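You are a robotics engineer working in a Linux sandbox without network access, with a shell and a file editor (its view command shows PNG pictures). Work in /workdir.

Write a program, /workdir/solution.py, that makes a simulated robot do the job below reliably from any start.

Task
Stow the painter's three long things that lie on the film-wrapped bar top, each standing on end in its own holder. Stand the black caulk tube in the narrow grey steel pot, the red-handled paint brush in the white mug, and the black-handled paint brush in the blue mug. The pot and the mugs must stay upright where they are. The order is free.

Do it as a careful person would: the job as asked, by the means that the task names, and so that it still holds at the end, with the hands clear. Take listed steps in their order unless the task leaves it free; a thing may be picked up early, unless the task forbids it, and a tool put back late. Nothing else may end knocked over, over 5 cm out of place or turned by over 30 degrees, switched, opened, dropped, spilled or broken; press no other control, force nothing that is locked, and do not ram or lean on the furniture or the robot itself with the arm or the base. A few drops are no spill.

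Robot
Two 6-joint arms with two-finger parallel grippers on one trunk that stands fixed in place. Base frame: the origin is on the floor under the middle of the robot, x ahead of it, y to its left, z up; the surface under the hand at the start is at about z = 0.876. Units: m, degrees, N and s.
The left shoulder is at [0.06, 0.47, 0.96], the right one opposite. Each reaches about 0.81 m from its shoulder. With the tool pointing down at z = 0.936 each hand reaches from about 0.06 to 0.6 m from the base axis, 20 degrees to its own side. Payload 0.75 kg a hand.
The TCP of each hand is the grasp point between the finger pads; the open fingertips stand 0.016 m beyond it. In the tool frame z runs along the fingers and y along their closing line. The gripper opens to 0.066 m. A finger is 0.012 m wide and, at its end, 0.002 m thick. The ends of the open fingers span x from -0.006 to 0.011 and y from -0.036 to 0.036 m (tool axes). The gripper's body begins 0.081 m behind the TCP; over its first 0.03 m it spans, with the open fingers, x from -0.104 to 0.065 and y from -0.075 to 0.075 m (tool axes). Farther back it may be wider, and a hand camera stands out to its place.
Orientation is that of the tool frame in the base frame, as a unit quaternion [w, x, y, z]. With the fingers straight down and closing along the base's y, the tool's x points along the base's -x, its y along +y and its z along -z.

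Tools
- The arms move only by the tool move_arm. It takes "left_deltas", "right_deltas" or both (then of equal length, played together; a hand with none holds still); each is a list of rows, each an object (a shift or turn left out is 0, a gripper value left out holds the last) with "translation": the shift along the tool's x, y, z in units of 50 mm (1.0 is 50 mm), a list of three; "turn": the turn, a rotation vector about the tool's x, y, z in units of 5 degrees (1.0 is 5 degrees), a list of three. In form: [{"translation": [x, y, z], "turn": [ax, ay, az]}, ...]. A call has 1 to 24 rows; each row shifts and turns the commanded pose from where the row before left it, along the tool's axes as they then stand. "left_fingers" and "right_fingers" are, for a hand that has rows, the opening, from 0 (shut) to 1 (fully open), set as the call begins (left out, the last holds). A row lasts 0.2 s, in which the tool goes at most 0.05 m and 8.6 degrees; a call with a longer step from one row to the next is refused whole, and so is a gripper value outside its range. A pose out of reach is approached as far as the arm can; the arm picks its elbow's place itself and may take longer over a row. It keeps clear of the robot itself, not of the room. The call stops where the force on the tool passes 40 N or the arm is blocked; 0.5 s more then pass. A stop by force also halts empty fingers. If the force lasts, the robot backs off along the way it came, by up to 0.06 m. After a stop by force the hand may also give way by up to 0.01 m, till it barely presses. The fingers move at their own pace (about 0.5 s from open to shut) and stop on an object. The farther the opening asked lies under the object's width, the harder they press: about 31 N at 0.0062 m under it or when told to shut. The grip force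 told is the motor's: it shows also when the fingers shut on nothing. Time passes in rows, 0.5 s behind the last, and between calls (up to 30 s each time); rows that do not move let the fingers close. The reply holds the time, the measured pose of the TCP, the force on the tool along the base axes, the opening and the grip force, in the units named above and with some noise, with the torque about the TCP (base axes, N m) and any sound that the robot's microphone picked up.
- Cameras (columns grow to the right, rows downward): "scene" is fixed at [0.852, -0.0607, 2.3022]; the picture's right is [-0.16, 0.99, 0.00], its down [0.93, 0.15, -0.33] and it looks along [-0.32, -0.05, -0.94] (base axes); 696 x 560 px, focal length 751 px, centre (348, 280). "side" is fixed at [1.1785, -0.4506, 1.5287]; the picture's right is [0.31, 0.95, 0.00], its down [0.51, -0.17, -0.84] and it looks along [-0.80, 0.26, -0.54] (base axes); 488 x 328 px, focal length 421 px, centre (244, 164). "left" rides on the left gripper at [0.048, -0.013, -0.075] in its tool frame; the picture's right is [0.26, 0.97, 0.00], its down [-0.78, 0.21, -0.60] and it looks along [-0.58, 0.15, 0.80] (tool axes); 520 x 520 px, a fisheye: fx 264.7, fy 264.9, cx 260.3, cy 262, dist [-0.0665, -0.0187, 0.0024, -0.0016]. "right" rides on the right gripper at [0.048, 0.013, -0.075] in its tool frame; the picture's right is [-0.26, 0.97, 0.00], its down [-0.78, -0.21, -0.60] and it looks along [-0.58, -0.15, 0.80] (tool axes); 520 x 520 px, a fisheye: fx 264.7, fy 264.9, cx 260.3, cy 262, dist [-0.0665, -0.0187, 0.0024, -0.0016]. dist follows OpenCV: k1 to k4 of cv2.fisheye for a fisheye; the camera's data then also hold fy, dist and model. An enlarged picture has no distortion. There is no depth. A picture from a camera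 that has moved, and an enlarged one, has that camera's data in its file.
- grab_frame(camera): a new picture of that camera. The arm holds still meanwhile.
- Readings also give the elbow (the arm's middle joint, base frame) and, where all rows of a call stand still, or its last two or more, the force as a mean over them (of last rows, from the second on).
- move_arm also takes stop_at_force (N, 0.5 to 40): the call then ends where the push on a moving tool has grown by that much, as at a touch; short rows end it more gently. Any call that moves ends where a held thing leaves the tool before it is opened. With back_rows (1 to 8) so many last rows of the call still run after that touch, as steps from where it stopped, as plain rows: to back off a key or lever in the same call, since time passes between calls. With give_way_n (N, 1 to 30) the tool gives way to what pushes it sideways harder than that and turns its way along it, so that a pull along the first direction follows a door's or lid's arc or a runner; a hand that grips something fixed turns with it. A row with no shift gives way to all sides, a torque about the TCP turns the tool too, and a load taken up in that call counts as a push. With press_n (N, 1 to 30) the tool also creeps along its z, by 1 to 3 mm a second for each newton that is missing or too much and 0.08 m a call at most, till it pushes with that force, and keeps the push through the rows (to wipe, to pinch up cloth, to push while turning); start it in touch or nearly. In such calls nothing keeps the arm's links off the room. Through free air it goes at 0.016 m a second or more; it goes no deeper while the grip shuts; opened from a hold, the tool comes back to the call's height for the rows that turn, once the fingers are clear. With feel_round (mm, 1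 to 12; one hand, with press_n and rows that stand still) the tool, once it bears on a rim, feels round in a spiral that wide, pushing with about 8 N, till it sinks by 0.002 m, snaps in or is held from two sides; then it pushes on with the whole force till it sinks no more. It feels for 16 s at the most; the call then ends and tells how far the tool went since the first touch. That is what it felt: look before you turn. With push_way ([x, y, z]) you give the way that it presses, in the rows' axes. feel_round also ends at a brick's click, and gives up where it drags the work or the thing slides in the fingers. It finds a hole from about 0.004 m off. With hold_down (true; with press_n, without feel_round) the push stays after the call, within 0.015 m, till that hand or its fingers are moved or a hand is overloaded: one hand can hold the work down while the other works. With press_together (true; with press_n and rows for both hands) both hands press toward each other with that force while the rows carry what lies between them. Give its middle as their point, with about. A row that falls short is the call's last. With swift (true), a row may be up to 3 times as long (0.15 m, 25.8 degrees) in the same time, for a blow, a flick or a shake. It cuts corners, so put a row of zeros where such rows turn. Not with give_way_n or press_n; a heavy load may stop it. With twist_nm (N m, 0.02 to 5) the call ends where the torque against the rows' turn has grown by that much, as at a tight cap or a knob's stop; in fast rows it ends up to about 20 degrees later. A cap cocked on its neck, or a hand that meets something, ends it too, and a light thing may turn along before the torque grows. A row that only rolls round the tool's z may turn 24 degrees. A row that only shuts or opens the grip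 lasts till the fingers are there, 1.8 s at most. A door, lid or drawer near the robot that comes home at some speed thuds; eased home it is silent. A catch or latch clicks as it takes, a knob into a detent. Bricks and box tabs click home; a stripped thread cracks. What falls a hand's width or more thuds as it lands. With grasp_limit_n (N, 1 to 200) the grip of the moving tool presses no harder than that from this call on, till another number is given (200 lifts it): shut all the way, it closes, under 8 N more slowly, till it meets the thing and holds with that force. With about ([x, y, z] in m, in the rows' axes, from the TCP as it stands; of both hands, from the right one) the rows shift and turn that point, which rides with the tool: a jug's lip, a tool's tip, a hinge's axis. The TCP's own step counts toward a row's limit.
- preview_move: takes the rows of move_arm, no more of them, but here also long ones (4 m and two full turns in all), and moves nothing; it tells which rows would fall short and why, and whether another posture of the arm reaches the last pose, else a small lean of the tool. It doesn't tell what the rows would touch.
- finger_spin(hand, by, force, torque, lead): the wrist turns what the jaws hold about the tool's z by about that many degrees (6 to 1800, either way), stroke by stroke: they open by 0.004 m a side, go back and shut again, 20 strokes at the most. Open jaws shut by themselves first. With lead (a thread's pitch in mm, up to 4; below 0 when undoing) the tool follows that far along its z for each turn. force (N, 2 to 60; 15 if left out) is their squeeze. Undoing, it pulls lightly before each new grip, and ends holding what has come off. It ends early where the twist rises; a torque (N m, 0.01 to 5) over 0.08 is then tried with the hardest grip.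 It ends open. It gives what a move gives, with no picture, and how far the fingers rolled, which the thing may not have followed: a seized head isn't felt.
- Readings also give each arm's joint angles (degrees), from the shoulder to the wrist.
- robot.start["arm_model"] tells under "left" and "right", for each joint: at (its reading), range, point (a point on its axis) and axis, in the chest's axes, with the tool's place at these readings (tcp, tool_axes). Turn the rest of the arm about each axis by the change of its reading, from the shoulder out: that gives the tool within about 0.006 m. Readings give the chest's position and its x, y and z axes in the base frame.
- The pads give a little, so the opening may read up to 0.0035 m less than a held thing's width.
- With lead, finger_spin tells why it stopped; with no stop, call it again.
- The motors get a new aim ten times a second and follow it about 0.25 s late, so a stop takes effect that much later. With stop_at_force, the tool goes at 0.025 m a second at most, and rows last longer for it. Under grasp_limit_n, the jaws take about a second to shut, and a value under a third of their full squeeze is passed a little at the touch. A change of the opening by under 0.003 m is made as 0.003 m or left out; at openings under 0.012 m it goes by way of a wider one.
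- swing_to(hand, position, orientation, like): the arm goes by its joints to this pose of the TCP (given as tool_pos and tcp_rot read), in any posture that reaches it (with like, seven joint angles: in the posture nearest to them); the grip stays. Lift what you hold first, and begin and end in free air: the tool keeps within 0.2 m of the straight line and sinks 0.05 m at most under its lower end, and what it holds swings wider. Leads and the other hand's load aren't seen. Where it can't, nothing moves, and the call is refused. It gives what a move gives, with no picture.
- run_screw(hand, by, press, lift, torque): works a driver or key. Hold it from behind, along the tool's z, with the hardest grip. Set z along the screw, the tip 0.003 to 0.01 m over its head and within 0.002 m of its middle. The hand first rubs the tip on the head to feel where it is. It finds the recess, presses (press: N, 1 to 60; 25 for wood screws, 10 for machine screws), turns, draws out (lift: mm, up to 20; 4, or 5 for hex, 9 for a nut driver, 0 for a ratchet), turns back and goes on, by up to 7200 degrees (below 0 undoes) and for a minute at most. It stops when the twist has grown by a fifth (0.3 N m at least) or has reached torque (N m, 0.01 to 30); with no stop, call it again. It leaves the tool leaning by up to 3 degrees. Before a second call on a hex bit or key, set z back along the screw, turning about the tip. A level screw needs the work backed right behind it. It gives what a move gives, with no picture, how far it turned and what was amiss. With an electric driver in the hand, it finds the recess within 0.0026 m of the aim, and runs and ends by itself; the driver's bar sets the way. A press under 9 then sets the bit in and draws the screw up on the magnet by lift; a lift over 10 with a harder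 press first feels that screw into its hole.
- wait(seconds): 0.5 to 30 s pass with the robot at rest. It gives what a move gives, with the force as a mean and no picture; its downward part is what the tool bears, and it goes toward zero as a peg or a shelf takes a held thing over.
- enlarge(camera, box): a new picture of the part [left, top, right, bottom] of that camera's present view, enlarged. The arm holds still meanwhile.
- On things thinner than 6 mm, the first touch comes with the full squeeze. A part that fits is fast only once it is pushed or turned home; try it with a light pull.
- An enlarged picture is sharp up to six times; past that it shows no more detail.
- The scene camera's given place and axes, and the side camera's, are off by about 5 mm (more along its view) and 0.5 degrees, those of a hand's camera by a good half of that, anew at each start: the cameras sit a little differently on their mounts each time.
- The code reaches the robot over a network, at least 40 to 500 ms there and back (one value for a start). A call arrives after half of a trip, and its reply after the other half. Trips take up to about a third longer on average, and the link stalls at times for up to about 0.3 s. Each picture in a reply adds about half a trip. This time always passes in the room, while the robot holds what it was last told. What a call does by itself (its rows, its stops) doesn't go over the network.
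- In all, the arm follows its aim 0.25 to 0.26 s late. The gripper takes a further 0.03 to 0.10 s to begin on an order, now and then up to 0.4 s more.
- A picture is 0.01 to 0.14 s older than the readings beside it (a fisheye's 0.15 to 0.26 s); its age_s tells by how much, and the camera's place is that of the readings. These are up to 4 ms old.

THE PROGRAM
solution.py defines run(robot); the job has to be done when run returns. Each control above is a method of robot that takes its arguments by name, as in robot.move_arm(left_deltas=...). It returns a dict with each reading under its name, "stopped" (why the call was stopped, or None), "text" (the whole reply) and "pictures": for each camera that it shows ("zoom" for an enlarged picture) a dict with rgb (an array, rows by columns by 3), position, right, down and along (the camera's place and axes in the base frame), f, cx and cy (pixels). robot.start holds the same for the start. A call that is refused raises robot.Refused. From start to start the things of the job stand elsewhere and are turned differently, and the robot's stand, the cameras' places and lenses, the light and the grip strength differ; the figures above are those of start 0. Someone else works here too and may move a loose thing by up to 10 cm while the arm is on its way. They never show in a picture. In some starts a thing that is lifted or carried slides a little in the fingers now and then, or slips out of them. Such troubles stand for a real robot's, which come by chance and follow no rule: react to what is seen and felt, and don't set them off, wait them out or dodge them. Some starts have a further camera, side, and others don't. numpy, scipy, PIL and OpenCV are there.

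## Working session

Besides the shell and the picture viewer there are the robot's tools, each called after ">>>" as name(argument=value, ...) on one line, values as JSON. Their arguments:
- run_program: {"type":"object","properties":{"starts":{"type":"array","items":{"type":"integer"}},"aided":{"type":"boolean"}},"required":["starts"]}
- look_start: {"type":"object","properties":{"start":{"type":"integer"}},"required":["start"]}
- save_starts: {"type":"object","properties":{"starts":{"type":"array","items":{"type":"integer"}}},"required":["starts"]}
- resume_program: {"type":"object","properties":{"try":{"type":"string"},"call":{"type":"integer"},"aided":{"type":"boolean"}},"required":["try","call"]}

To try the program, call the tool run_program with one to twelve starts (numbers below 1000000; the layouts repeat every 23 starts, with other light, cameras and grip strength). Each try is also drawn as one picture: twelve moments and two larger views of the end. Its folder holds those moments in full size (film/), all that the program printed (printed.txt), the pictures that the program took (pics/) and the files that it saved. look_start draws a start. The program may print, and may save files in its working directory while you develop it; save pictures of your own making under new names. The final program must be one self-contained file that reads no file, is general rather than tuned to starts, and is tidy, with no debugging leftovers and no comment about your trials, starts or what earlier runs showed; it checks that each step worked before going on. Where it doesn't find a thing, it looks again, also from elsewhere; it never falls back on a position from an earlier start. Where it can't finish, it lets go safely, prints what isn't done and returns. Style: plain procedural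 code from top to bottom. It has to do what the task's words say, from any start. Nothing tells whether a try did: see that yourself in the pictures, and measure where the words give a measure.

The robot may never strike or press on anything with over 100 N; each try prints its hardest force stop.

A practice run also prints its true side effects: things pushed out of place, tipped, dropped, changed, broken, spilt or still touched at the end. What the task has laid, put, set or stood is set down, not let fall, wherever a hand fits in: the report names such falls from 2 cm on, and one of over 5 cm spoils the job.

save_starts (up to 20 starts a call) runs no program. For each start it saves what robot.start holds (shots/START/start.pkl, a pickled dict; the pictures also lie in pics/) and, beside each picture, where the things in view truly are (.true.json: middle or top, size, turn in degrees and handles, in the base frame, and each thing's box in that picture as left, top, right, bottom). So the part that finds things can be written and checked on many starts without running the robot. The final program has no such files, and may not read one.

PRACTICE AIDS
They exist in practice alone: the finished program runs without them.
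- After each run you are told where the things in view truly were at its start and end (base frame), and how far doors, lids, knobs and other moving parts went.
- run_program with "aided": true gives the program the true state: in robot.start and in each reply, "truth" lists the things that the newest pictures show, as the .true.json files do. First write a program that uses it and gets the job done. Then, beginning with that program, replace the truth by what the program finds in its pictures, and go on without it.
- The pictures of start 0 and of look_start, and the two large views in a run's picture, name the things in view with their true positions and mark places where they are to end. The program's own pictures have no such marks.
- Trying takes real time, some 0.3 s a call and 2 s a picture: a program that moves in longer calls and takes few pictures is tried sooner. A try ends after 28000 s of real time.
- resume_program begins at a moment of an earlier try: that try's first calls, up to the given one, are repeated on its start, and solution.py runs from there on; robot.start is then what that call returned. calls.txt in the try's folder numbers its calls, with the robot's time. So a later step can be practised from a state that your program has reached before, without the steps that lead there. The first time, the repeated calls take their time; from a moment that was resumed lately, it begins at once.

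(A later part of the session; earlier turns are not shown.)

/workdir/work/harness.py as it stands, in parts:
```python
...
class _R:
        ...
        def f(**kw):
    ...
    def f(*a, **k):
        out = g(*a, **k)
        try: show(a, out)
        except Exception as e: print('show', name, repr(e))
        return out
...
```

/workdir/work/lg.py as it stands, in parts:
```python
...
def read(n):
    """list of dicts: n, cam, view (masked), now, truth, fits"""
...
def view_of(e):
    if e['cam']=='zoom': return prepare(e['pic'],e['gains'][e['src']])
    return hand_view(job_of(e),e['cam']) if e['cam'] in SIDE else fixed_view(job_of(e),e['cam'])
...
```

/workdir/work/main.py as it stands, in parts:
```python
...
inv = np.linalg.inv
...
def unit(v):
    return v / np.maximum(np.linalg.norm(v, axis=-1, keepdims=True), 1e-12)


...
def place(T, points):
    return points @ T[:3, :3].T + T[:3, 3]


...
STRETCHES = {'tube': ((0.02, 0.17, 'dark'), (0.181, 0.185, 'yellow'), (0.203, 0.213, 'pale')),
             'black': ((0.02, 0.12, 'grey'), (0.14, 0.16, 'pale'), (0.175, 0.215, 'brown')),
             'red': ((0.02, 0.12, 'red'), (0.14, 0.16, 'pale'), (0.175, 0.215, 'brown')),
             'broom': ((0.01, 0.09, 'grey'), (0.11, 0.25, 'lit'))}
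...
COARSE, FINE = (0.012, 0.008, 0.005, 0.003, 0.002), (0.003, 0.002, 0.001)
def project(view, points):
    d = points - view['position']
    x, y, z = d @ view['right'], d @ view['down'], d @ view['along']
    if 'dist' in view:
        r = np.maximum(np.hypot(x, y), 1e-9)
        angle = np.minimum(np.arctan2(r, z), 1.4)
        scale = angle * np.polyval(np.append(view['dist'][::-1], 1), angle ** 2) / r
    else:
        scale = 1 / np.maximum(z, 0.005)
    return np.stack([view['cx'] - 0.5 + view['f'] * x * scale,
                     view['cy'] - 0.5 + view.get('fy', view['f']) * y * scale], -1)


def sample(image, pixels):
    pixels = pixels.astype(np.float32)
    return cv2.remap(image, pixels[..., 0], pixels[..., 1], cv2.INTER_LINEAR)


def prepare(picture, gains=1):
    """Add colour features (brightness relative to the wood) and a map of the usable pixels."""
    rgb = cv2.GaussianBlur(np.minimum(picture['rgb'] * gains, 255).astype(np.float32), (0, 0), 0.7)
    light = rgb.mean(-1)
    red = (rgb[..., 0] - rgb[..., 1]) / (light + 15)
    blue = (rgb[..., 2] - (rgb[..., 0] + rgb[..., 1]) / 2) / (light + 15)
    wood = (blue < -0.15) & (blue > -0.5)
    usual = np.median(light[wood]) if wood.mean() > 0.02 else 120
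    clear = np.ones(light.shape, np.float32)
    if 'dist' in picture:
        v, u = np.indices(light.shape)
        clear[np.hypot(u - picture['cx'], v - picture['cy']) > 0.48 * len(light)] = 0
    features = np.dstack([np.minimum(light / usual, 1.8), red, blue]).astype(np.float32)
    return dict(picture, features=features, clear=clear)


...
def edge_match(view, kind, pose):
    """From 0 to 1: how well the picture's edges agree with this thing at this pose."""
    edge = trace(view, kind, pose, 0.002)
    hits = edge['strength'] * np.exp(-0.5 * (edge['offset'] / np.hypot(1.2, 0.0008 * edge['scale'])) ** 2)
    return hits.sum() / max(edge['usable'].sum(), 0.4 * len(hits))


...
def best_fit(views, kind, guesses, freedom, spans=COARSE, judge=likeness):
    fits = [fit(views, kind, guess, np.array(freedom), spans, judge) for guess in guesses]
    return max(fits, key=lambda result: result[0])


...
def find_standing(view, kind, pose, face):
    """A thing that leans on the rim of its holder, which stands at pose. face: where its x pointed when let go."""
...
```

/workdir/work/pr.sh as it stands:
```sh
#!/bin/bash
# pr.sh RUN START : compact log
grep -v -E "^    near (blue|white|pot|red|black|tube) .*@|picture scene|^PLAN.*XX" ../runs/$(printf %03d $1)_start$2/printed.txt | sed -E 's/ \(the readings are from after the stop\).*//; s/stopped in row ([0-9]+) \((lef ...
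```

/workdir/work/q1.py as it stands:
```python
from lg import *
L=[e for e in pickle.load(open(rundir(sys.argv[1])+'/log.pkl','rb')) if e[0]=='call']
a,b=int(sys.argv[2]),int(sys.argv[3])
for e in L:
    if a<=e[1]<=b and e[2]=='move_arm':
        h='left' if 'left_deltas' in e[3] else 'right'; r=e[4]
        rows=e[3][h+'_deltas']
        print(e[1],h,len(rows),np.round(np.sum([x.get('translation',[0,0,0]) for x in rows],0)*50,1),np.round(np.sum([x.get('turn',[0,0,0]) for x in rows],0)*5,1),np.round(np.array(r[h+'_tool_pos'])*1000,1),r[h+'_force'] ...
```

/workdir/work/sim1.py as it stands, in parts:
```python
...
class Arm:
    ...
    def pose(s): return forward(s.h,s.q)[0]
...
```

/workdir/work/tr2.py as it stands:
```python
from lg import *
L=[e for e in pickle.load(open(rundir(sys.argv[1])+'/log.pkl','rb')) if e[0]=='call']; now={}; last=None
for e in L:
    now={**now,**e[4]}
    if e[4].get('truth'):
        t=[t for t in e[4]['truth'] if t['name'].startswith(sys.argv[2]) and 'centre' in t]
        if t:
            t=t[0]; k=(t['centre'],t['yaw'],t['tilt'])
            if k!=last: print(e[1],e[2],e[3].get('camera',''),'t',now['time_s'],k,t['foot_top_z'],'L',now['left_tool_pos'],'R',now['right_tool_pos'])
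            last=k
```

```bash
cd /workdir/work; ./pr.sh 24 6 | head -70; python3 tr2.py 24:6 latex | head -12
```

```text
    bar blue 0.79 [616.,166.,975.] ax[-0.032,-0.002,0.999]
    bar white 0.79 [509.,408.,976.] ax[-0.01,-0.011,1.]
    bar pot 0.44 [653.,162.,979.] ax[0.003,-0.003,1.]
    bar tube 0.22 [808.,-501.,903.] ax[-0.017,-0.979,0.204]
    bar red 0.77 [598.,283.,892.] ax[-0.845,-0.534,-0.035]
    bar black 0.39 [589.,452.,892.] ax[-0.722,0.691,-0.009]
    bar tube 0.88 [650.,-278.,999.] ax[-0.,-0.003,1.]
    broom 0.79 [653.,335.,970.] ax[0.636,-0.11,-0.764]
  #5 picture left
    bar pot 0.29 [623.,333.,979.] ax[0.003,-0.,1.]
    bar black 0.38 [709.,214.,892.] ax[-0.046,-0.999,0.009]
  #11 picture left
    bar pot 0.66 [592.,150.,981.] ax[-0.004,-0.01,1.]
    bar black 0.35 [692.,330.,892.] ax[0.04,-0.999,0.004]
  #16 picture right
    bar black 0.35 [733.,52.,892.] ax[-0.025,-0.997,0.075]
  #22 picture right
    bar black 0.27 [719.,34.,892.] ax[-0.119,-0.987,0.104]
PLAN tube cost 50.12 right tilt 15 at 0.118 way 1
    bar black 0.40 [589.,452.,892.] ax[-0.722,0.691,-0.008]
  #29 picture right
    near tube 0.43 [637.,-275.,1001.] ax[0.003,0.065,0.998]
  #31 picture right
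    near tube 0.45 [635.,-275.,1001.] ax[0.02,0.062,0.998]
  #33 picture right
    near tube 0.43 [626.,-272.,1000.] ax[0.089,0.008,0.996]
    offset [-11.7,3.,0.]
  #36 t386 right rows 4 {'right_fingers': 0} pos [626.2,-270.9,998.6] F [-8.,-5.,2.] w 0.0470  
  #39 t394 right rows 22 {} pos [618.3,-159.2,1062.] F [-2.,-2.,-2.] w 0.0000 stopped in row 12 (right hand): the held thing left the tool; the commanded pose is now the 
Setback: the caulk tube slipped out of the fingers.
  #40 t397 right rows 4 {'right_fingers': 1} pos [618.7,-159.9,1062.1] F [9.,6.,5.] w 0.0658  
    bar tube 0.23 [797.,-498.,903.] ax[-0.011,-0.978,0.208]
    bar black 0.40 [577.,455.,892.] ax[-0.723,0.691,-0.01]
    bar tube 0.13 [784.,-188.,997.] ax[-0.,0.001,1.]
  #46 picture left
    near pot 0.69 [577.,180.,992.] ax[-0.115,0.046,0.992]
    STAND tube thing 0.09 foot [-1.9,2.9,8.7] lean 0
  #53 picture left
    bar tube 0.24 [684.,369.,902.] ax[0.022,-0.998,0.059]
    bar black 0.40 [710.,214.,892.] ax[-0.033,-0.999,0.017]
    bar tube 0.11 [738.,164.,997.] ax[0.,-0.024,1.]
  #59 picture left
    bar tube 0.16 [729.,95.,903.] ax[-0.804,0.594,-0.023]
    bar black 0.44 [706.,62.,892.] ax[0.616,-0.787,0.024]
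    bar tube 0.14 [580.,-446.,998.] ax[0.005,0.003,1.]
  #64 picture right
    bar tube 0.25 [710.,249.,903.] ax[-0.629,-0.777,0.002]
    bar black 0.38 [703.,215.,892.] ax[-0.416,-0.908,0.055]
    bar tube 0.15 [675.,615.,998.] ax[-0.001,-0.,1.]
  #70 picture right
    bar tube 0.36 [690.,672.,902.] ax[-0.052,0.998,0.046]
    bar black 0.71 [670.,190.,891.] ax[-0.491,-0.861,0.131]
    bar tube 0.10 [629.,400.,996.] ax[-0.001,0.001,1.]
PLAN black cost inf left tilt -5 at 0.148 way 1
Setback: neither hand can get at the black-handled brush.
    near black 0.27 [643.,158.,892.] ax[-0.624,-0.779,0.062]
    bar tube 0.23 [797.,-498.,903.] ax[-0.01,-0.978,0.207]
    bar black 0.40 [577.,455.,892.] ax[-0.724,0.69,-0.011]
    bar tube 0.13 [784.,-188.,997.] ax[-0.,0.001,1.]
  #76 picture left
    near pot 0.70 [577.,180.,993.] ax[-0.124,0.041,0.991]
    STAND tube thing 0.09 foot [-2.1,2.2,8.] lean 1
  #83 picture left
    bar tube 0.24 [685.,369.,902.] ax[0.051,-0.999,0.017]
    bar black 0.35 [712.,225.,892.] ax[-0.041,-0.999,0.032]
    bar tube 0.14 [715.,164.,991.] ax[-0.009,-0.023,1.]
  #89 picture left
    bar tube 0.18 [733.,93.,903.] ax[-0.786,0.618,-0.012]
    bar black 0.39 [706.,63.,892.] ax[0.612,-0.79,0.042]
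    bar tube 0.13 [580.,-448.,998.] ax[0.006,0.003,1.]
0 start  t 283.9 ([0.639, -0.283, 1.02], -43.0, 0) [0.88, 1.16] L [0.1391, 0.2014, 1.0951] R [0.1374, -0.2037, 1.1028]
36 move_arm  t 385.9 ([0.64, -0.283, 1.02], -43.0, 0) [0.88, 1.16] L [0.1385, 0.203, 1.1037] R [0.6262, -0.2709, 0.9986]
37 move_arm  t 388.5 ([0.634, -0.271, 1.044], -42.0, 3) [0.902, 1.185] L [0.1385, 0.203, 1.1037] R [0.6196, -0.2599, 1.0238]
38 move_arm  t 390.2 ([0.628, -0.272, 1.079], -42.0, 0) [0.939, 1.219] L [0.1385, 0.203, 1.1036] R [0.615, -0.2605, 1.0589]
39 move_arm  t 394.5 ([1.003, -0.185, 0.804], -77.0, 94) [0.763, 0.845] L [0.1384, 0.203, 1.1035] R [0.6183, -0.1592, 1.062]
40 move_arm  t 396.8 ([1.003, -0.181, 0.804], -76.0, 94) [0.762, 0.845] L [0.1384, 0.203, 1.1036] R [0.6187, -0.1599, 1.0621]
```

```bash
cd /workdir/work; ./pr.sh 23 112 | grep -v -E "bar tube|near pot|in_place" | head -120
```

```text
    bar blue 0.86 [602.,68.,977.] ax[-0.033,-0.002,0.999]
    bar white 0.87 [492.,314.,977.] ax[-0.011,-0.012,1.]
    bar pot 0.59 [569.,-319.,981.] ax[-0.012,-0.006,1.]
    bar red 0.90 [478.,113.,892.] ax[0.079,0.997,0.02]
    bar black 0.76 [377.,-78.,891.] ax[0.398,-0.916,-0.056]
    broom 0.61 [648.,236.,968.] ax[0.657,-0.143,-0.74]
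  #4 picture left
  #9 picture left
  #13 picture right
  #19 picture right
PLAN black cost 3.68 right tilt 15 at 0.152 way 1
  #23 picture right
    near black 0.76 [365.,-72.,899.] ax[0.367,-0.927,0.076]
  #26 picture right
    near black 0.68 [369.,-78.,907.] ax[0.373,-0.923,0.093]
  #28 picture right
    near black 0.66 [369.,-80.,910.] ax[0.373,-0.922,0.105]
    offset [-3.8,-0.9,0.]
    CREEP short -0.4 Fz 6 z 913.0
    EASE z 913.0 Fz 6
  #35 t274 right rows 4 {'right_fingers': 0} pos [370.5,-83.5,910.9] F [-0.,-0.,5.] w 0.0152  
  #37 t280 right rows 4 {'right_fingers': 1} pos [361.5,-87.8,922.2] F [4.,4.,7.] w 0.0647  
Setback: the black-handled brush stood on its edge.
    near black 0.74 [345.,-88.,891.] ax[0.308,-0.949,-0.067]
  #45 picture left
  #50 picture left
  #55 picture right
  #61 picture right
PLAN black cost 3.92 right tilt 5 at 0.150 way 1
  #66 picture right
    near black 0.77 [342.,-90.,897.] ax[0.305,-0.952,0.021]
  #69 picture right
    near black 0.78 [343.,-92.,897.] ax[0.304,-0.952,0.021]
  #71 picture right
    near black 0.78 [344.,-92.,897.] ax[0.304,-0.953,0.018]
    offset [-2.7,-2.5,0.]
    CREEP short 3.5 Fz 18 z 904.8
    EASE z 905.0 Fz 2
  #80 t385 right rows 4 {'right_fingers': 0} pos [344.,-92.5,905.] F [2.,1.,7.] w 0.0374  
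  #84 t395 right rows 24 {} pos [351.3,-93.2,990.9] F [5.,5.,3.] w 0.0000 stopped in row 5 (right hand): the held thing left the tool; the commanded pose is now the measu
Setback: the black-handled brush slipped out of the fingers.
  #85 t398 right rows 4 {'right_fingers': 1} pos [351.5,-93.1,990.6] F [6.,6.,4.] w 0.0655  
    bar black 0.70 [312.,-107.,891.] ax[-0.072,-0.997,0.007]
  #90 picture left
  #97 picture left
  #102 picture right
  #108 picture right
PLAN red cost 0.42 left tilt 15 at 0.152 way 1
  #113 picture left
    near red 0.83 [478.,108.,890.] ax[0.126,0.992,0.024]
  #116 picture left
    near red 0.83 [476.,106.,889.] ax[0.131,0.991,0.018]
  #118 picture left
    near red 0.78 [476.,105.,890.] ax[0.136,0.991,0.018]
    offset [-2.7,-4.3,0.]
    CREEP short 6.3 Fz 16 z 899.6
    EASE z 899.7 Fz 9
  #129 t506 left rows 4 {'left_fingers': 0} pos [477.3,108.4,900.1] F [-4.,4.,9.] w 0.0371  
  #130 t508 left rows 8 {} pos [462.7,119.7,928.] F [4.,-4.,1.] w 0.0000 stopped in row 8 (left hand): the held thing left the tool; the commanded pose is now the measure
Setback: the red-handled brush slipped out of the fingers.
  #131 t510 left rows 4 {'left_fingers': 1} pos [462.5,119.6,927.9] F [4.,-3.,2.] w 0.0659  
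    bar red 0.93 [458.,118.,892.] ax[0.047,0.999,0.016]
  #138 picture left
  #142 picture left
  #147 picture right
  #154 picture right
PLAN red cost 0.69 left tilt 25 at 0.154 way 1
  #159 picture left
    near red 0.87 [458.,119.,889.] ax[0.092,0.995,0.034]
  #162 picture left
    near red 0.83 [457.,117.,889.] ax[0.097,0.995,0.028]
  #164 picture left
    near red 0.79 [456.,116.,890.] ax[0.101,0.995,0.025]
    offset [-3.4,-3.8,0.]
    CREEP short 7.6 Fz 18 z 900.1
    EASE z 900.3 Fz 8
  #174 t618 left rows 4 {'left_fingers': 0} pos [459.5,121.8,900.1] F [-4.,4.,7.] w 0.0374  
  #175 t620 left rows 8 {} pos [440.4,122.8,931.5] F [4.,-2.,0.] w 0.0000 stopped in row 8 (left hand): the held thing left the tool; the commanded pose is now the measur
Setback: the red-handled brush slipped out of the fingers.
  #176 t622 left rows 4 {'left_fingers': 1} pos [440.1,122.5,931.5] F [5.,-3.,1.] w 0.0655  
    bar red 0.92 [440.,120.,892.] ax[0.062,0.998,0.017]
  #183 picture left
  #188 picture left
  #193 picture right
  #199 picture right
PLAN black cost 3.88 left tilt -5 at 0.148 way 1
  #205 picture left
    near black 0.73 [318.,-115.,885.] ax[-0.122,-0.992,-0.033]
  #207 picture left
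    near black 0.68 [316.,-116.,883.] ax[-0.119,-0.992,-0.039]
  #209 picture left
    near black 0.66 [315.,-116.,883.] ax[-0.12,-0.992,-0.037]
    offset [-1.8,-6.,0.]
  #212 t724 left rows 6 {} pos [311.2,-101.,917.3] F [-4.,9.,-2.] w 0.0655  ['left hand out of reach, approached as far as the arm can: row 1 (row 1: the arm is stretched
  #213 t725 left rows 6 {} pos [311.1,-101.,917.5] F [-4.,9.,-3.] w 0.0655  ['left hand out of reach, approached as far as the arm can: row 1 (row 1: the arm is stretched
  #214 t726 left rows 6 {} pos [310.8,-100.7,917.6] F [-3.,6.,-2.] w 0.0655  ['left hand out of reach, approached as far as the arm can: row 1 (row 1: the arm is stretche
  #215 t727 left rows 6 {} pos [310.8,-100.7,917.7] F [-2.,5.,-2.] w 0.0655  ['left hand out of reach, approached as far as the arm can: row 1 (row 1: the arm is stretche
  #216 t728 left rows 6 {} pos [310.,-99.4,911.9] F [-4.,8.,-4.] w 0.0655  ['left hand out of reach, approached as far as the arm can: row 1 (row 1: the arm is stretched;
  #217 t729 left rows 6 {} pos [309.8,-99.3,918.1] F [-5.,10.,-2.] w 0.0655  ['left hand out of reach, approached as far as the arm can: row 1 (row 1: the arm is stretche
  #218 t730 left rows 6 {} pos [309.8,-99.3,918.3] F [-4.,9.,-1.] w 0.0655  ['left hand out of reach, approached as far as the arm can: row 1 (row 1: the arm is stretched
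  #219 t731 left rows 6 {} pos [308.9,-98.7,922.1] F [-4.,12.,0.] w 0.0655  ['left hand out of reach, approached as far as the arm can: row 1 (row 1: the arm is stretched
  #220 t732 left rows 6 {} pos [308.8,-98.9,922.6] F [-4.,8.,0.] w 0.0655  ['left hand out of reach, approached as far as the arm can: row 1 (row 1: the arm is stretched;
  #221 t732 left rows 6 {} pos [308.3,-97.9,914.1] F [3.,-6.,1.] w 0.0655  ['left hand out of reach, approached as far as the arm can: row 1 (row 1: the arm is stretched;
  #222 t733 left rows 5 {} pos [308.2,-97.3,911.8] F [4.,-8.,-0.] w 0.0655  ['left hand out of reach, approached as far as the arm can: row 1 (row 1: the arm is stretched
  #223 t734 left rows 5 {} pos [307.7,-97.1,914.8] F [-3.,9.,-2.] w 0.0655  ['left hand out of reach, approached as far as the arm can: row 1 (row 1: the arm is stretched
  #224 t735 left rows 5 {} pos [308.1,-97.5,917.2] F [-4.,9.,-2.] w 0.0655  ['left hand out of reach, approached as far as the arm can: row 1 (row 1: the arm is stretched
  #225 t737 left rows 5 {} pos [307.5,-96.3,913.7] F [-4.,10.,-2.] w 0.0655  ['left hand out of reach, approached as far as the arm can: row 1 (row 1: the arm is stretche
  #226 t738 left rows 5 {} pos [307.8,-96.7,917.3] F [-5.,8.,0.] w 0.0655  ['left hand out of reach, approached as far as the arm can: row 1 (row 1: the arm is stretched;
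  #227 t739 left rows 5 {} pos [307.,-95.,908.6] F [1.,-3.,-1.] w 0.0655  ['left hand out of reach, approached as far as the arm can: row 1 (row 1: the arm is stretched; 
  #228 t740 left rows 5 {} pos [307.,-95.,908.8] F [-0.,0.,-2.] w 0.0655  ['left hand out of reach, approached as far as the arm can: row 1 (row 1: the arm is stretched; 
  #229 t740 left rows 5 {} pos [306.9,-94.8,913.] F [-3.,8.,-1.] w 0.0655  ['left hand out of reach, approached as far as the arm can: row 1 (row 1: the arm is stretched;
  #230 t741 left rows 5 {} pos [306.8,-94.8,913.2] F [2.,-1.,1.] w 0.0655  ['left hand out of reach, approached as far as the arm can: row 1 (row 1: the arm is stretched;
  #231 t742 left rows 5 {} pos [306.8,-94.8,913.1] F [2.,-1.,0.] w 0.0655  ['left hand out of reach, approached as far as the arm can: row 1 (row 1: the arm is stretched;
  #232 t743 left rows 5 {} pos [306.1,-94.3,917.8] F [-5.,10.,0.] w 0.0655  ['left hand out of reach, approached as far as the arm can: row 1 (row 1: the arm is stretched
  #233 t744 left rows 5 {} pos [306.4,-94.6,919.4] F [-4.,8.,1.] w 0.0655  ['left hand out of reach, approached as far as the arm can: row 1 (row 1: the arm is stretched;
  #234 t745 left rows 5 {} pos [305.9,-93.9,915.6] F [-3.,5.,0.] w 0.0655  ['left hand out of reach, approached as far as the arm can: row 1 (row 1: the arm is stretched;
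  #235 t746 left rows 5 {} pos [305.9,-93.8,915.6] F [-1.,4.,1.] w 0.0655  ['left hand out of reach, approached as far as the arm can: row 1 (row 1: the arm is stretched;
  #236 t747 left rows 5 {} pos [305.9,-93.8,915.6] F [-1.,4.,0.] w 0.0655  ['left hand out of reach, approached as far as the arm can: row 1 (row 1: the arm is stretched;
  #237 t748 left rows 5 {} pos [305.9,-92.7,913.3] F [-4.,9.,0.] w 0.0655  ['left hand out of reach, approached as far as the arm can: row 1 (row 1: the arm is stretched;
  #238 t749 left rows 5 {} pos [305.8,-92.9,917.9] F [-3.,9.,1.] w 0.0655  ['left hand out of reach, approached as far as the arm can: row 1 (row 1: the arm is stretched;
```

View /workdir/runs/024_start6/film.png

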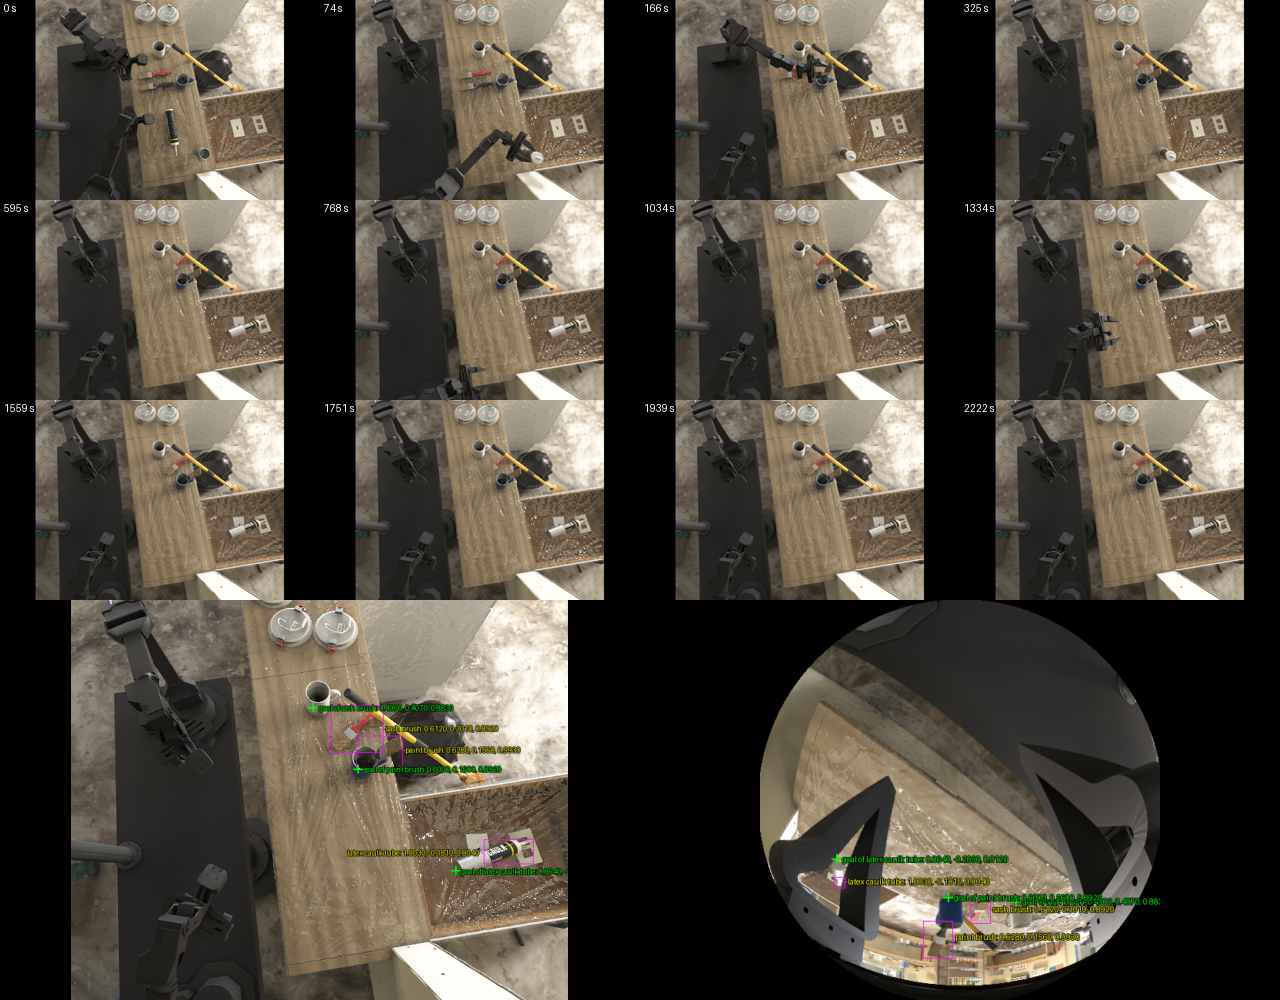

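```bash
cd /workdir/work; ./pr.sh 23 112 | grep -v -E "bar tube|near pot|in_place|out of reach|picture" | sed -n 58,120p; python3 q1.py 23:112 200 213 | cut -c1-220; ./pr.sh 21 22 | head -20
```

```text
    offset [-1.8,-6.,0.]
    CREEP short 18.7 Fz 1 z 905.6
    EASE z 905.6 Fz 1
Setback: the fingers do not get round the black-handled brush.
  #260 t770 left rows 4 {'left_fingers': 1} pos [304.1,-89.6,905.4] F [2.,-8.,2.] w 0.0655  
PLAN black cost 3.98 right tilt 15 at 0.152 way 1
    near black 0.75 [311.,-110.,893.] ax[-0.068,-0.997,-0.029]
    near black 0.76 [311.,-111.,892.] ax[-0.07,-0.997,-0.028]
    near black 0.60 [311.,-112.,893.] ax[-0.071,-0.997,-0.028]
    offset [-2.8,-4.5,0.]
    CREEP short 8.4 Fz 22 z 905.1
    EASE z 905.4 Fz 5
  #302 t872 right rows 4 {'right_fingers': 0} pos [311.2,-115.3,903.8] F [1.,1.,7.] w 0.0390  
    held black True 0.35/0.79 tcp in thing [13.1,-0.4,150.2] tilt 12.9 side 0.7 foot [602.4,68.4,1026.7] ax [-0.053,-0.147,0.988]
    near blue 0.61 [598.,53.,987.] ax[0.057,-0.051,0.997]
    near blue 0.75 [598.,53.,984.] ax[-0.037,-0.028,0.999]
    CREEP short -7.3 Fz -3 z 1140.6
    SIGHT 0.72 holder [598.,51.,982.] ax[-0.037,-0.025,0.999] moved [1.6,-1.5,-3.9] foot in holder [3.,8.8,110.4] ax [-0.084,-0.167,0.982]
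    CREEP short 0.4 Fz 5 z 1095.6
    SIGHT 0.73 holder [597.,50.,980.] ax[-0.038,-0.024,0.999] moved [1.4,1.,-1.5] foot in holder [0.4,8.3,67.] ax [-0.074,-0.175,0.982]
    CREEP short 16.5 Fz 13 z 1036.0
    EASE z 1036.8 Fz 7
    near blue 0.67 [602.,52.,977.] ax[-0.044,-0.021,0.999]
    STAND black thing 0.41 foot [11.6,-2.1,1.2] lean 11
    bar black 0.45 [731.,163.,892.] ax[0.64,-0.768,0.031]
PLAN red cost 0.61 left tilt 5 at 0.150 way 1
    near red 0.87 [444.,119.,893.] ax[0.104,0.994,0.031]
    near red 0.87 [442.,116.,891.] ax[0.11,0.994,0.023]
    near red 0.83 [441.,115.,891.] ax[0.115,0.993,0.025]
    offset [-1.8,-5.2,0.]
    CREEP short 6.6 Fz 15 z 901.5
    EASE z 901.5 Fz 8
  #379 t1036 left rows 4 {'left_fingers': 0} pos [443.7,116.8,901.6] F [-4.,5.,5.] w 0.0374  
    held red True 0.81/0.81 tcp in thing [9.5,1.1,152.6] tilt 8.2 side 0.9 foot [487.,305.9,1026.4] ax [0.098,0.109,0.989]
    near white 0.71 [488.,313.,989.] ax[-0.082,0.105,0.991]
    near white 0.73 [488.,310.,985.] ax[-0.014,-0.07,0.997]
    CREEP short 2.4 Fz 4 z 1159.0
    SIGHT 0.68 holder [489.,308.,986.] ax[-0.013,-0.07,0.997] moved [0.6,-1.4,0.] foot in holder [-7.4,-5.3,116.] ax [0.147,0.126,0.981]
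    CREEP short -2.6 Fz 4 z 1105.3
    SIGHT 0.57 holder [489.,303.,985.] ax[-0.013,-0.069,0.998] moved [0.7,-0.7,-1.4] foot in holder [-8.8,-4.1,63.5] ax [0.153,0.118,0.981]
    CREEP short 8.6 Fz 15 z 1042.7
    EASE z 1043.2 Fz 1
  #413 t1083 left rows 4 {'left_fingers': 1} pos [497.,300.9,1041.3] F [-3.,6.,-1.] w 0.0659  
    near white 0.57 [491.,295.,988.] ax[-0.019,-0.044,0.999]
    STAND red thing 0.82 foot [-14.6,-13.3,4.7] lean 31
    bar black 0.44 [731.,162.,892.] ax[0.635,-0.772,0.024]
    bar red 0.37 [469.,299.,892.] ax[-0.844,-0.537,-0.021]
NOT done: the caulk tube in the steel pot.
Done: the black-handled brush in the blue mug.
Done: the red-handled brush in the white mug.
END latex caulk tube [0.572, -0.332, 1.02] tilt 0 [0.88, 1.16]
END sash brush [0.512, 0.329, 0.983] tilt 59 [0.883, 1.083]
END paint brush [0.581, 0.033, 0.991] tilt 59 [0.892, 1.09]
END mug [0.508, 0.307, 0.923] tilt 0 [0.876, 0.971]
200 right 24 [-151.4  135.6  -17. ] [-35.7 -20.7 121.7] [ 141.7 -201.9 1104.4] [2.2, 3.8, 4.1] [0.29, -0.19, 0.03] [74.0, -15.2, 0.0, 97.8, -1.3, 96.2, 16.4] 
201 right 1 [0 0 0] [0 0 0] [ 141.3 -202.  1104.3] [1.0, 1.8, 2.5] [0.35, -0.21, 0.03] [74.0, -15.2, 0.0, 97.8, -1.2, 96.3, 16.5] 
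202 left 24 [ -88.3 -209.4  128.6] [  16.7    5.  -132.9] [ 294.2  -63.5 1013.7] [-9.8, 19.5, -6.9] [0.01, -0.09, -0.02] [65.3, 32.8, 0.0, 53.4, 3.0, 73.1, 139.7] 
203 left 3 [ 22.8 -19.7  17.8] [  2.2   3.  -10.4] [ 309.9  -94.9 1008.5] [-11.7, 23.0, -6.4] [0.26, 0.22, -0.09] [65.2, 39.6, 0.0, 43.3, 3.0, 72.5, 150.3] 
206 left 6 [-7.7 -1.7 54.2] [-1.2 -1.9  2.8] [ 320.2 -110.9  955.9] [-11.9, 23.5, -4.1] [0.44, 0.08, 0.02] [65.0, 47.5, 0.0, 38.4, 3.1, 71.7, 147.5] 
208 left 4 [-7.8  8.  26.6] [-1.8 -2.6  0.1] [ 318.8 -112.7  930.2] [-4.9, 11.8, 1.2] [0.13, 0.18, -0.07] [65.1, 50.6, 0.0, 36.9, 3.3, 72.6, 147.4] 
210 left 12 [3.2 3.8 0.4] [ -7.8 -13.5  -0.7] [ 313.5 -105.4  924.5] [-4.8, 11.9, -0.3] [-0.34, -0.18, 0.02] [65.4, 61.3, 0.0, 15.8, 2.6, 90.0, 148.4] 
211 left 7 [ 9.6 -2.3  1.7] [-4.4 -7.3 -0.7] [ 311.3 -101.1  913. ] [5.3, -11.4, 0.8] [0.35, 0.17, -0.04] [65.4, 61.6, 0.0, 17.1, 2.7, 90.4, 148.4] 
212 left 6 [13.6 -5.   2.2] [-3.5 -5.6 -0.5] [ 311.2 -101.   917.3] [-4.2, 9.3, -2.4] [-0.39, -0.08, 0.0] [65.4, 61.6, 0.0, 16.2, 2.7, 91.1, 148.4] 
213 left 6 [13.7 -5.1  2.2] [-3.5 -5.7 -0.5] [ 311.1 -101.   917.5] [-3.5, 9.0, -2.7] [-0.35, -0.07, -0.02] [65.4, 61.6, 0.0, 16.2, 2.6, 91.1, 148.4] 
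    bar blue 0.72 [589.,167.,980.] ax[-0.008,-0.006,1.]
    bar white 0.81 [482.,413.,978.] ax[0.01,-0.02,1.]
    bar pot 0.89 [454.,-346.,977.] ax[0.002,-0.015,1.]
    bar tube 0.78 [482.,-113.,904.] ax[0.001,-0.999,-0.052]
    bar red 0.92 [393.,258.,891.] ax[-0.998,0.005,0.056]
    bar black 0.71 [391.,178.,892.] ax[-1.,0.013,0.004]
    broom 0.79 [629.,340.,970.] ax[0.682,-0.168,-0.712]
PLAN tube cost 0.42 right tilt 15
  #6 picture right
    near tube 0.66 [489.,-115.,907.] ax[-0.028,-0.997,-0.071]
  #9 picture right
    near tube 0.53 [490.,-115.,906.] ax[-0.021,-0.996,-0.091]
  #11 picture right
    near tube 0.55 [490.,-115.,905.] ax[-0.026,-0.996,-0.089]
    offset [4.1,-1.3,0.]
    CREEP short 0.9 Fz 6 z 907.4
    EASE z 907.4 Fz 6
  #16 t30 right rows 4 {'right_fingers': 0} pos [489.9,-115.6,906.9] F [-12.,-9.,1.] w 0.0461  
  #23 picture right
    ring 0.79    foot 0.92    held tube True 0.44/0.42 tcp in thing [5.2,-0.1,118.4] tilt 11.4 side -0.1 foot [393.1,-370.1,1024.4] ax [0.04,-0.043,0.998]
```

```bash
cd /workdir/work; export OMP_NUM_THREADS=1; ./pr.sh 23 112 | grep -B4 "STAND black"; python3 - <<'E'
from lg import *
E=read('23:112')
for e in E:
    if any(f[0]=='held' and f[1]=='black' for f in e['fits']): print(e['n'],e['cam'],[(f[0],f[1],round(f[2],2)) for f in e['fits']])
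E
python3 tr2.py 23:112 paint | tail -8
```

```text
    EASE z 1036.8 Fz 7
  #338 t926 right rows 4 {'right_fingers': 1} pos [579.3,19.1,1036.7] F [-2.,-2.,-1.] w 0.0659  ["right hand out of reach, approached as far as the arm can: row 1 (row 1:
  #341 picture right
    near blue 0.67 [602.,52.,977.] ax[-0.044,-0.021,0.999]
    STAND black thing 0.41 foot [11.6,-2.1,1.2] lean 11
no gains FileNotFoundError(2, 'No such file or directory')
309 right [('held', 'black', np.float64(0.35))]
316 zoom [('held', 'black', 0), ('fit', 'blue', np.float64(0.72))]
323 zoom [('held', 'black', 0), ('fit', 'blue', np.float64(0.73))]
341 right [('fit', 'blue', np.float64(0.67)), ('held', 'black', np.float64(0.41))]
327 move_arm  t 911.8 ([0.587, 0.043, 1.011], -123.0, 80) [0.9, 1.122] L [0.1383, 0.2014, 1.1] R [0.5783, 0.0186, 1.0461]
328 move_arm  t 913.1 ([0.589, 0.041, 1.002], -124.0, 79) [0.891, 1.113] L [0.1383, 0.2014, 1.1] R [0.5798, 0.0161, 1.037]
329 move_arm  t 914.4 ([0.588, 0.041, 1.002], -126.0, 79) [0.891, 1.113] L [0.1383, 0.2014, 1.1] R [0.5784, 0.0168, 1.0365]
332 move_arm  t 918.2 ([0.588, 0.042, 1.002], -126.0, 79) [0.891, 1.113] L [0.1383, 0.2014, 1.1] R [0.5788, 0.0176, 1.036]
333 move_arm  t 919.3 ([0.588, 0.042, 1.002], -127.0, 79) [0.891, 1.113] L [0.1383, 0.2014, 1.1] R [0.5786, 0.0176, 1.036]
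335 move_arm  t 921.6 ([0.588, 0.043, 1.002], -127.0, 80) [0.891, 1.113] L [0.1383, 0.2014, 1.1] R [0.5792, 0.0186, 1.0367]
336 move_arm  t 922.7 ([0.589, 0.043, 1.002], -127.0, 80) [0.891, 1.113] L [0.1383, 0.2014, 1.1] R [0.5792, 0.0188, 1.0367]
338 move_arm  t 925.8 ([0.581, 0.033, 0.991], -123.0, 59) [0.892, 1.09] L [0.1383, 0.2014, 1.1] R [0.5793, 0.0191, 1.0367]
```

```bash
cd /workdir/work; export OMP_NUM_THREADS=1; python3 lg.py 23:112 2 800 309 341; python3 q1.py 23:112 303 341 | cut -c1-220
```

```text
no gains FileNotFoundError(2, 'No such file or directory')
303 right 8 [ -4.7  10.  -60.8] [ 0.  0. -0.] [ 300.  -128.3  944.9] [1.8, 0.2, -8.6] [0.31, -0.17, -0.06] [50.9, 8.3, 0.0, 103.0, 9.8, 59.0, -39.0] 
304 right 3 [ -6.8  -0.1 -17.8] [ 1.  -2.  -0.5] [ 301.2 -126.   963.8] [0.4, 1.5, -9.2] [0.08, -0.22, -0.01] [50.9, 6.5, 0.0, 101.8, 9.9, 60.1, -38.8] 
306 right 24 [-162.3   42.8  -41.9] [-24.8 -17.5 127.9] [ 480.8  -44.4 1126.5] [-15.1, -9.7, -5.3] [-0.32, 0.16, 0.33] [35.7, 18.7, 0.0, 70.1, 43.0, 47.4, 61.1] 
307 right 14 [ 21.9 109.2  75.1] [-21.2  18.7  67.4] [ 584.4   28.8 1191.9] [-19.9, -14.5, -4.2] [-0.24, 0.01, 0.32] [36.0, 43.0, 0.0, 35.1, 65.1, 31.7, 116.8] 
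308 right 3 [-20.4   0.9   8. ] [-0.5 -1.6  0.5] [ 589.3   34.4 1173.1] [-14.0, -10.3, -1.9] [-0.12, 0.13, 0.4] [36.4, 44.8, 0.0, 34.4, 63.3, 31.1, 118.6] 
313 right 6 [ -4.   -4.3 -20. ] [-4.5  4.5 -0.9] [ 582.6   25.  1141.5] [21.1, 14.4, -3.3] [-0.05, -0.07, 0.41] [37.6, 37.8, 0.0, 55.1, 94.3, 21.7, 85.0] 
314 right 3 [-1.4 -2.3 -8.8] [ 0.1  1.7 -1. ] [ 576.    18.8 1140.6] [19.2, 16.4, -2.8] [-0.18, 0.02, -0.35] [37.6, 35.4, 0.0, 60.3, 105.1, 22.2, 72.8] 
317 right 4 [-16.2   1.5  -1.1] [0.5 0.2 0. ] [ 573.2   18.2 1134.6] [12.8, 11.6, -0.9] [-0.22, 0.02, -0.37] [37.4, 35.4, 0.0, 62.3, 111.1, 24.1, 66.8] 
318 right 4 [-15.3   3.6   0.6] [-0.4 -1.  -0. ] [ 575.3   14.8 1130.8] [6.0, 5.7, 1.1] [-0.06, 0.08, -0.22] [37.0, 35.4, 0.0, 63.0, 112.5, 24.5, 64.6] 
319 right 4 [-15.3  -0.    2.5] [-0.2 -0.9  0.5] [ 576.8   12.9 1123.5] [3.9, 1.0, 3.9] [0.04, -0.14, 0.38] [37.0, 35.4, 0.0, 64.2, 114.7, 24.3, 62.3] 
320 right 4 [-15.5  -2.3   3.4] [ 0.5 -0.6  0.5] [ 578.3   15.9 1110.7] [-0.5, -1.4, 3.6] [-0.2, 0.07, -0.25] [37.1, 36.6, 0.0, 64.3, 116.5, 24.6, 60.2] 
321 right 4 [-15.8  -2.    0.1] [ 0.4 -0.1  0.2] [ 576.3   18.2 1095.6] [2.5, 1.5, 4.6] [-0.29, 0.06, -0.34] [37.2, 37.4, 0.0, 65.6, 119.1, 25.9, 57.7] 
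324 right 3 [-12.1   1.5   0.8] [-0.3  0.1 -0.5] [ 577.6   18.  1084. ] [2.2, 2.9, 4.9] [-0.32, 0.08, -0.3] [37.3, 38.1, 0.0, 66.6, 123.0, 26.6, 53.0] 
325 right 3 [-12.    0.2   0.3] [0.1 0.  0.1] [ 577.3   18.6 1070.1] [2.5, 2.1, 5.9] [-0.32, 0.09, -0.28] [37.3, 39.1, 0.0, 67.7, 126.1, 28.0, 49.5] 
326 right 3 [-11.9   0.8  -0.1] [-0.2 -0.1  0.1] [ 577.1   19.2 1058. ] [1.0, 2.5, 5.1] [-0.3, 0.15, -0.23] [37.3, 40.0, 0.0, 68.4, 128.4, 29.1, 46.9] 
327 right 3 [-11.8   1.3  -0.5] [-0.2 -0.2  0.1] [ 578.3   18.6 1046.1] [1.6, 2.9, 4.9] [-0.35, 0.1, -0.26] [37.2, 40.9, 0.0, 68.9, 129.4, 29.7, 45.7] 
328 right 3 [-12.3  -0.1  -0.5] [-0.3  0.4 -0.1] [ 579.8   16.1 1037. ] [-2.4, -1.3, 6.4] [-0.43, 0.12, -0.26] [37.2, 41.6, 0.0, 70.2, 134.3, 30.9, 40.7] 
329 right 3 [-11.6  -2.6   0.7] [ 0.7 -0.5 -0.1] [ 578.4   16.8 1036.5] [-3.3, -3.5, 8.3] [-0.37, 0.05, -0.29] [37.1, 41.7, 0.0, 70.2, 133.9, 31.8, 40.3] 
330 right 3 [-11.3  -1.1   0.8] [-0.  -0.8  0.5] [ 578.6   16.6 1036.2] [-4.0, -4.5, 11.9] [-0.37, -0.06, -0.3] [37.0, 41.9, 0.0, 70.2, 134.4, 32.5, 40.0] 
331 right 3 [-10.9  -1.4   0.8] [-0.2 -1.3  0.4] [ 578.8   17.2 1036. ] [-6.6, -7.6, 13.0] [0.35, -0.36, 0.23] [37.1, 42.0, 0.0, 70.1, 134.9, 32.2, 40.1] 
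332 right 2 [4.  0.1 0.1] [ 0.  0. -0.] [ 578.8   17.6 1036. ] [1.5, -1.8, 11.0] [0.5, -0.39, 0.15] [37.2, 41.9, 0.0, 70.1, 134.7, 31.9, 40.3] 
333 right 2 [3.2 0.1 0.1] [-0. -0. -0.] [ 578.6   17.6 1036. ] [-4.6, -5.3, 11.0] [0.49, -0.37, 0.14] [37.2, 41.8, 0.0, 70.1, 134.1, 31.5, 41.0] 
334 right 2 [3.2 0.  0.1] [0. 0. 0.] [ 578.8   18.1 1036.3] [-6.0, -7.1, 9.5] [0.5, -0.35, 0.15] [37.2, 41.8, 0.0, 69.8, 133.1, 31.0, 41.9] 
335 right 2 [3. 0. 0.] [ 0.  0. -0.] [ 579.2   18.6 1036.7] [-7.1, -8.7, 9.2] [0.45, -0.28, 0.19] [37.2, 41.8, 0.0, 69.5, 132.5, 30.5, 42.6] 
336 right 2 [3. 0. 0.] [-0. -0. -0.] [ 579.2   18.8 1036.7] [-4.1, -7.1, 7.6] [0.46, -0.36, 0.15] [37.3, 41.7, 0.0, 69.5, 132.3, 30.4, 42.8] 
337 right 2 [3. 0. 0.] [-0. -0. -0.] [ 579.3   19.1 1036.8] [-4.1, -4.8, 7.3] [0.45, -0.39, 0.17] [37.3, 41.7, 0.0, 69.3, 131.6, 30.1, 43.5] 
338 right 4 [0 0 0] [0 0 0] [ 579.3   19.1 1036.7] [-1.7, -1.9, -1.0] [0.28, -0.12, 0.22] [37.3, 41.7, 0.0, 69.3, 131.4, 29.9, 43.6] 
339 right 13 [   0.    0. -110.] [ 0.  0. -0.] [521.2 -69.2 996.5] [13.8, 9.4, -6.0] [-0.36, 0.2, -0.16] [32.5, 28.8, 0.0, 101.3, 141.0, 45.9, 28.7] 
340 right 6 [40.4  5.  -5. ] [-0.1  1.2 -0.8] [ 520.1  -77.  1035.1] [3.8, 4.1, -8.2] [0.22, -0.1, 0.1] [31.6, 24.1, 0.0, 101.4, 137.6, 44.0, 32.3] 
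```

View /workdir/work/a.png

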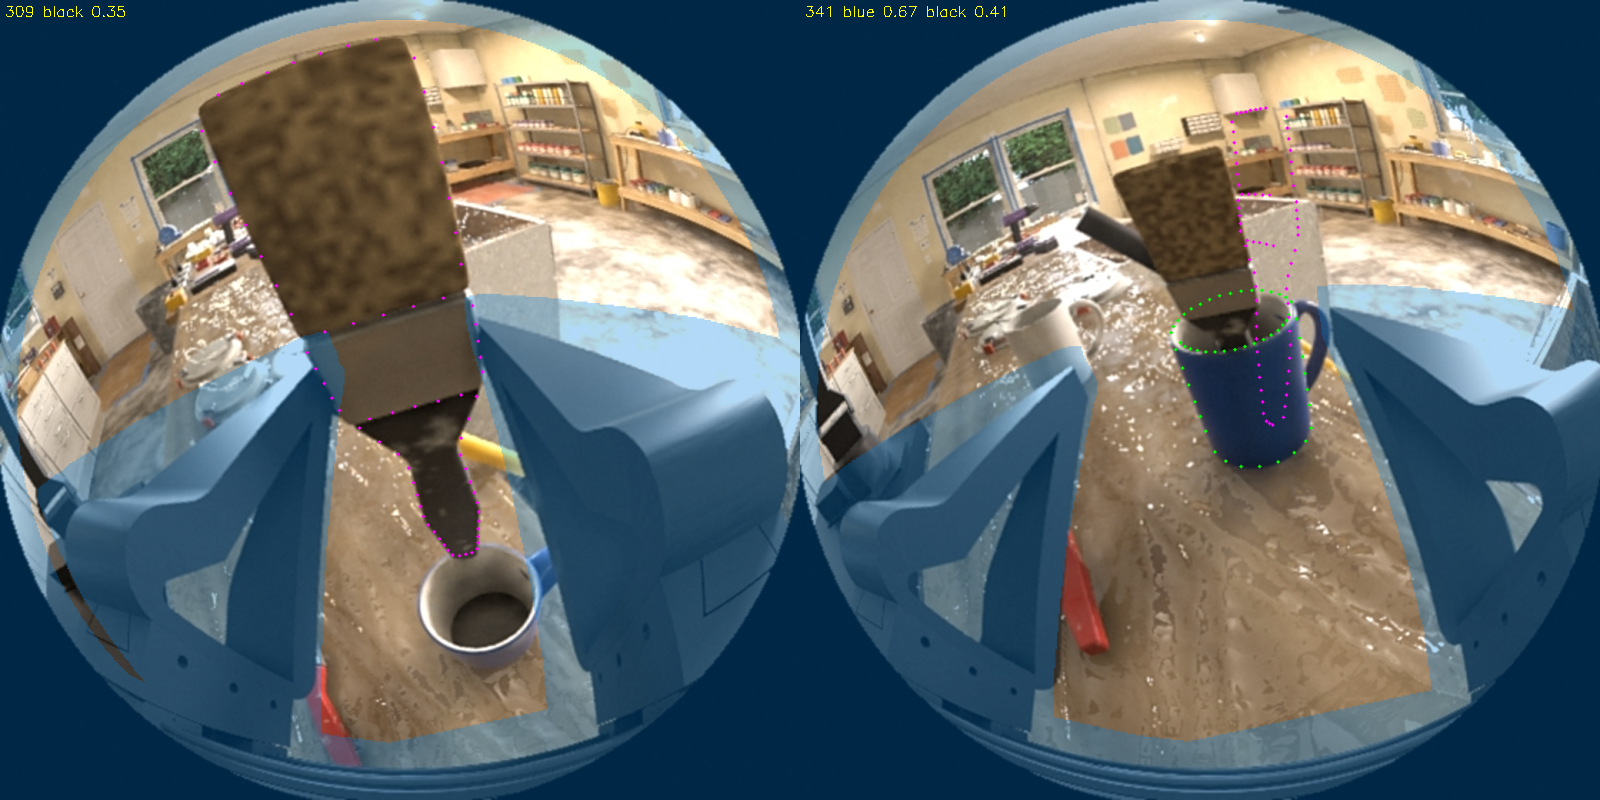

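```bash
cd /workdir/work; export OMP_NUM_THREADS=1; cat > t17.py <<'E'
from lg import *
import main
g=read('21:112')[0]['gains']; print(g)
e=[e for e in read('23:112') if e['n']==341][0]
for gains in (e['gains'],g):
    e['gains']=gains; v=view_of(e); pose=e['fits'][0][3]
    for judge in (likeness,edge_match):
        main.best_fit.__defaults__=(COARSE,judge)
        sc,th=find_standing(v,'black',pose,unit(v['position']-pose[:3,3])@pose[:3,:3]); rel=inv(pose)@th
        print(judge.__name__,round(sc,2),round(edge_match(v,'black',th),2),np.round(rel[:3,3]*1000),np.degrees(np.arccos(rel[2,2])).round())
print([ (z0,c,np.round(sample(v['features'],project(v,place(th,np.array([[[np.sign(place(inv(th),v['position'])[0])*0.007,0,z] for z in np.linspace(z0,z1,4)]]))))[0].mean(0),2)) for z0,z1,c in STRETCHES['black']])
E
python3 t17.py; grep -h "STAND" ../runs/0{18,19,20,21}_*/printed.txt | awk '{print $2,$4,$NF}' | sort | tr '\n' ';'
```

```text
{'scene': array([0.98890759, 1.00124961, 1.01492693]), 'left': array([0.97455521, 0.99614682, 1.03537256]), 'right': array([0.95853864, 1.01163638, 1.03836329])}
no gains FileNotFoundError(2, 'No such file or directory')
likeness 0.41 0.34 [12. -2.  1.] 11.0
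edge_match 0.66 0.47 [12. 24.  9.] 29.0
likeness 0.67 0.48 [12. 24.  9.] 29.0
edge_match 0.67 0.48 [12. 24.  9.] 29.0
[(0.02, 'grey', array([ 0.34, -0.2 ,  0.4 ], dtype=float32)), (0.14, 'pale', array([ 0.57,  0.13, -0.26], dtype=float32)), (0.175, 'brown', array([ 0.47,  0.21, -0.42], dtype=float32))]
black 0.31 19;black 0.33 32;black 0.40 17;black 0.48 53;black 0.54 31;black 0.56 23;black 0.56 27;black 0.61 31;black 0.62 27;black 0.63 32;black 0.63 33;black 0.65 29;black 0.66 33;black 0.67 31;black 0.68 34;black 0.69 29;black 0.69 31;black 0.69 33;black 0.69 33;black 0.70 30;black 0.71 28;black 0.75 32;black 0.76 28;red 0.30 29;red 0.32 18;red 0.32 19;red 0.48 22;red 0.61 19;red 0.74 25;red 0.75 23;red 0.76 14;red 0.77 31;red 0.78 33;red 0.79 31;red 0.79 33;red 0.80 32;red 0.82 33;red 0.83 33;red 0.84 34;red 0.86 30;red 0.86 33;red 0.87 30;red 0.87 33;red 0.87 34;red 0.87 34;red 0.87 34;red 0.88 31;red 0.90 33;tube 0.09 4;tube 0.49 3;tube 0.50 7;tube 0.57 4;tube 0.58 3;tube 0.59 2;tube 0.61 1;tube 0.62 1;tube 0.64 2;tube 0.66 0;tube 0.69 1;tube 0.69 3;tube 0.70 3;tube 0.71 5;tube 0.72 1;tube 0.72 1;tube 0.72 6;tube 0.73 0;tube 0.73 1;tube 0.73 4;tube 0.74 4;tube 0.74 5;tube 0.75 4;tube 0.76 2;tube 0.79 2;
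```

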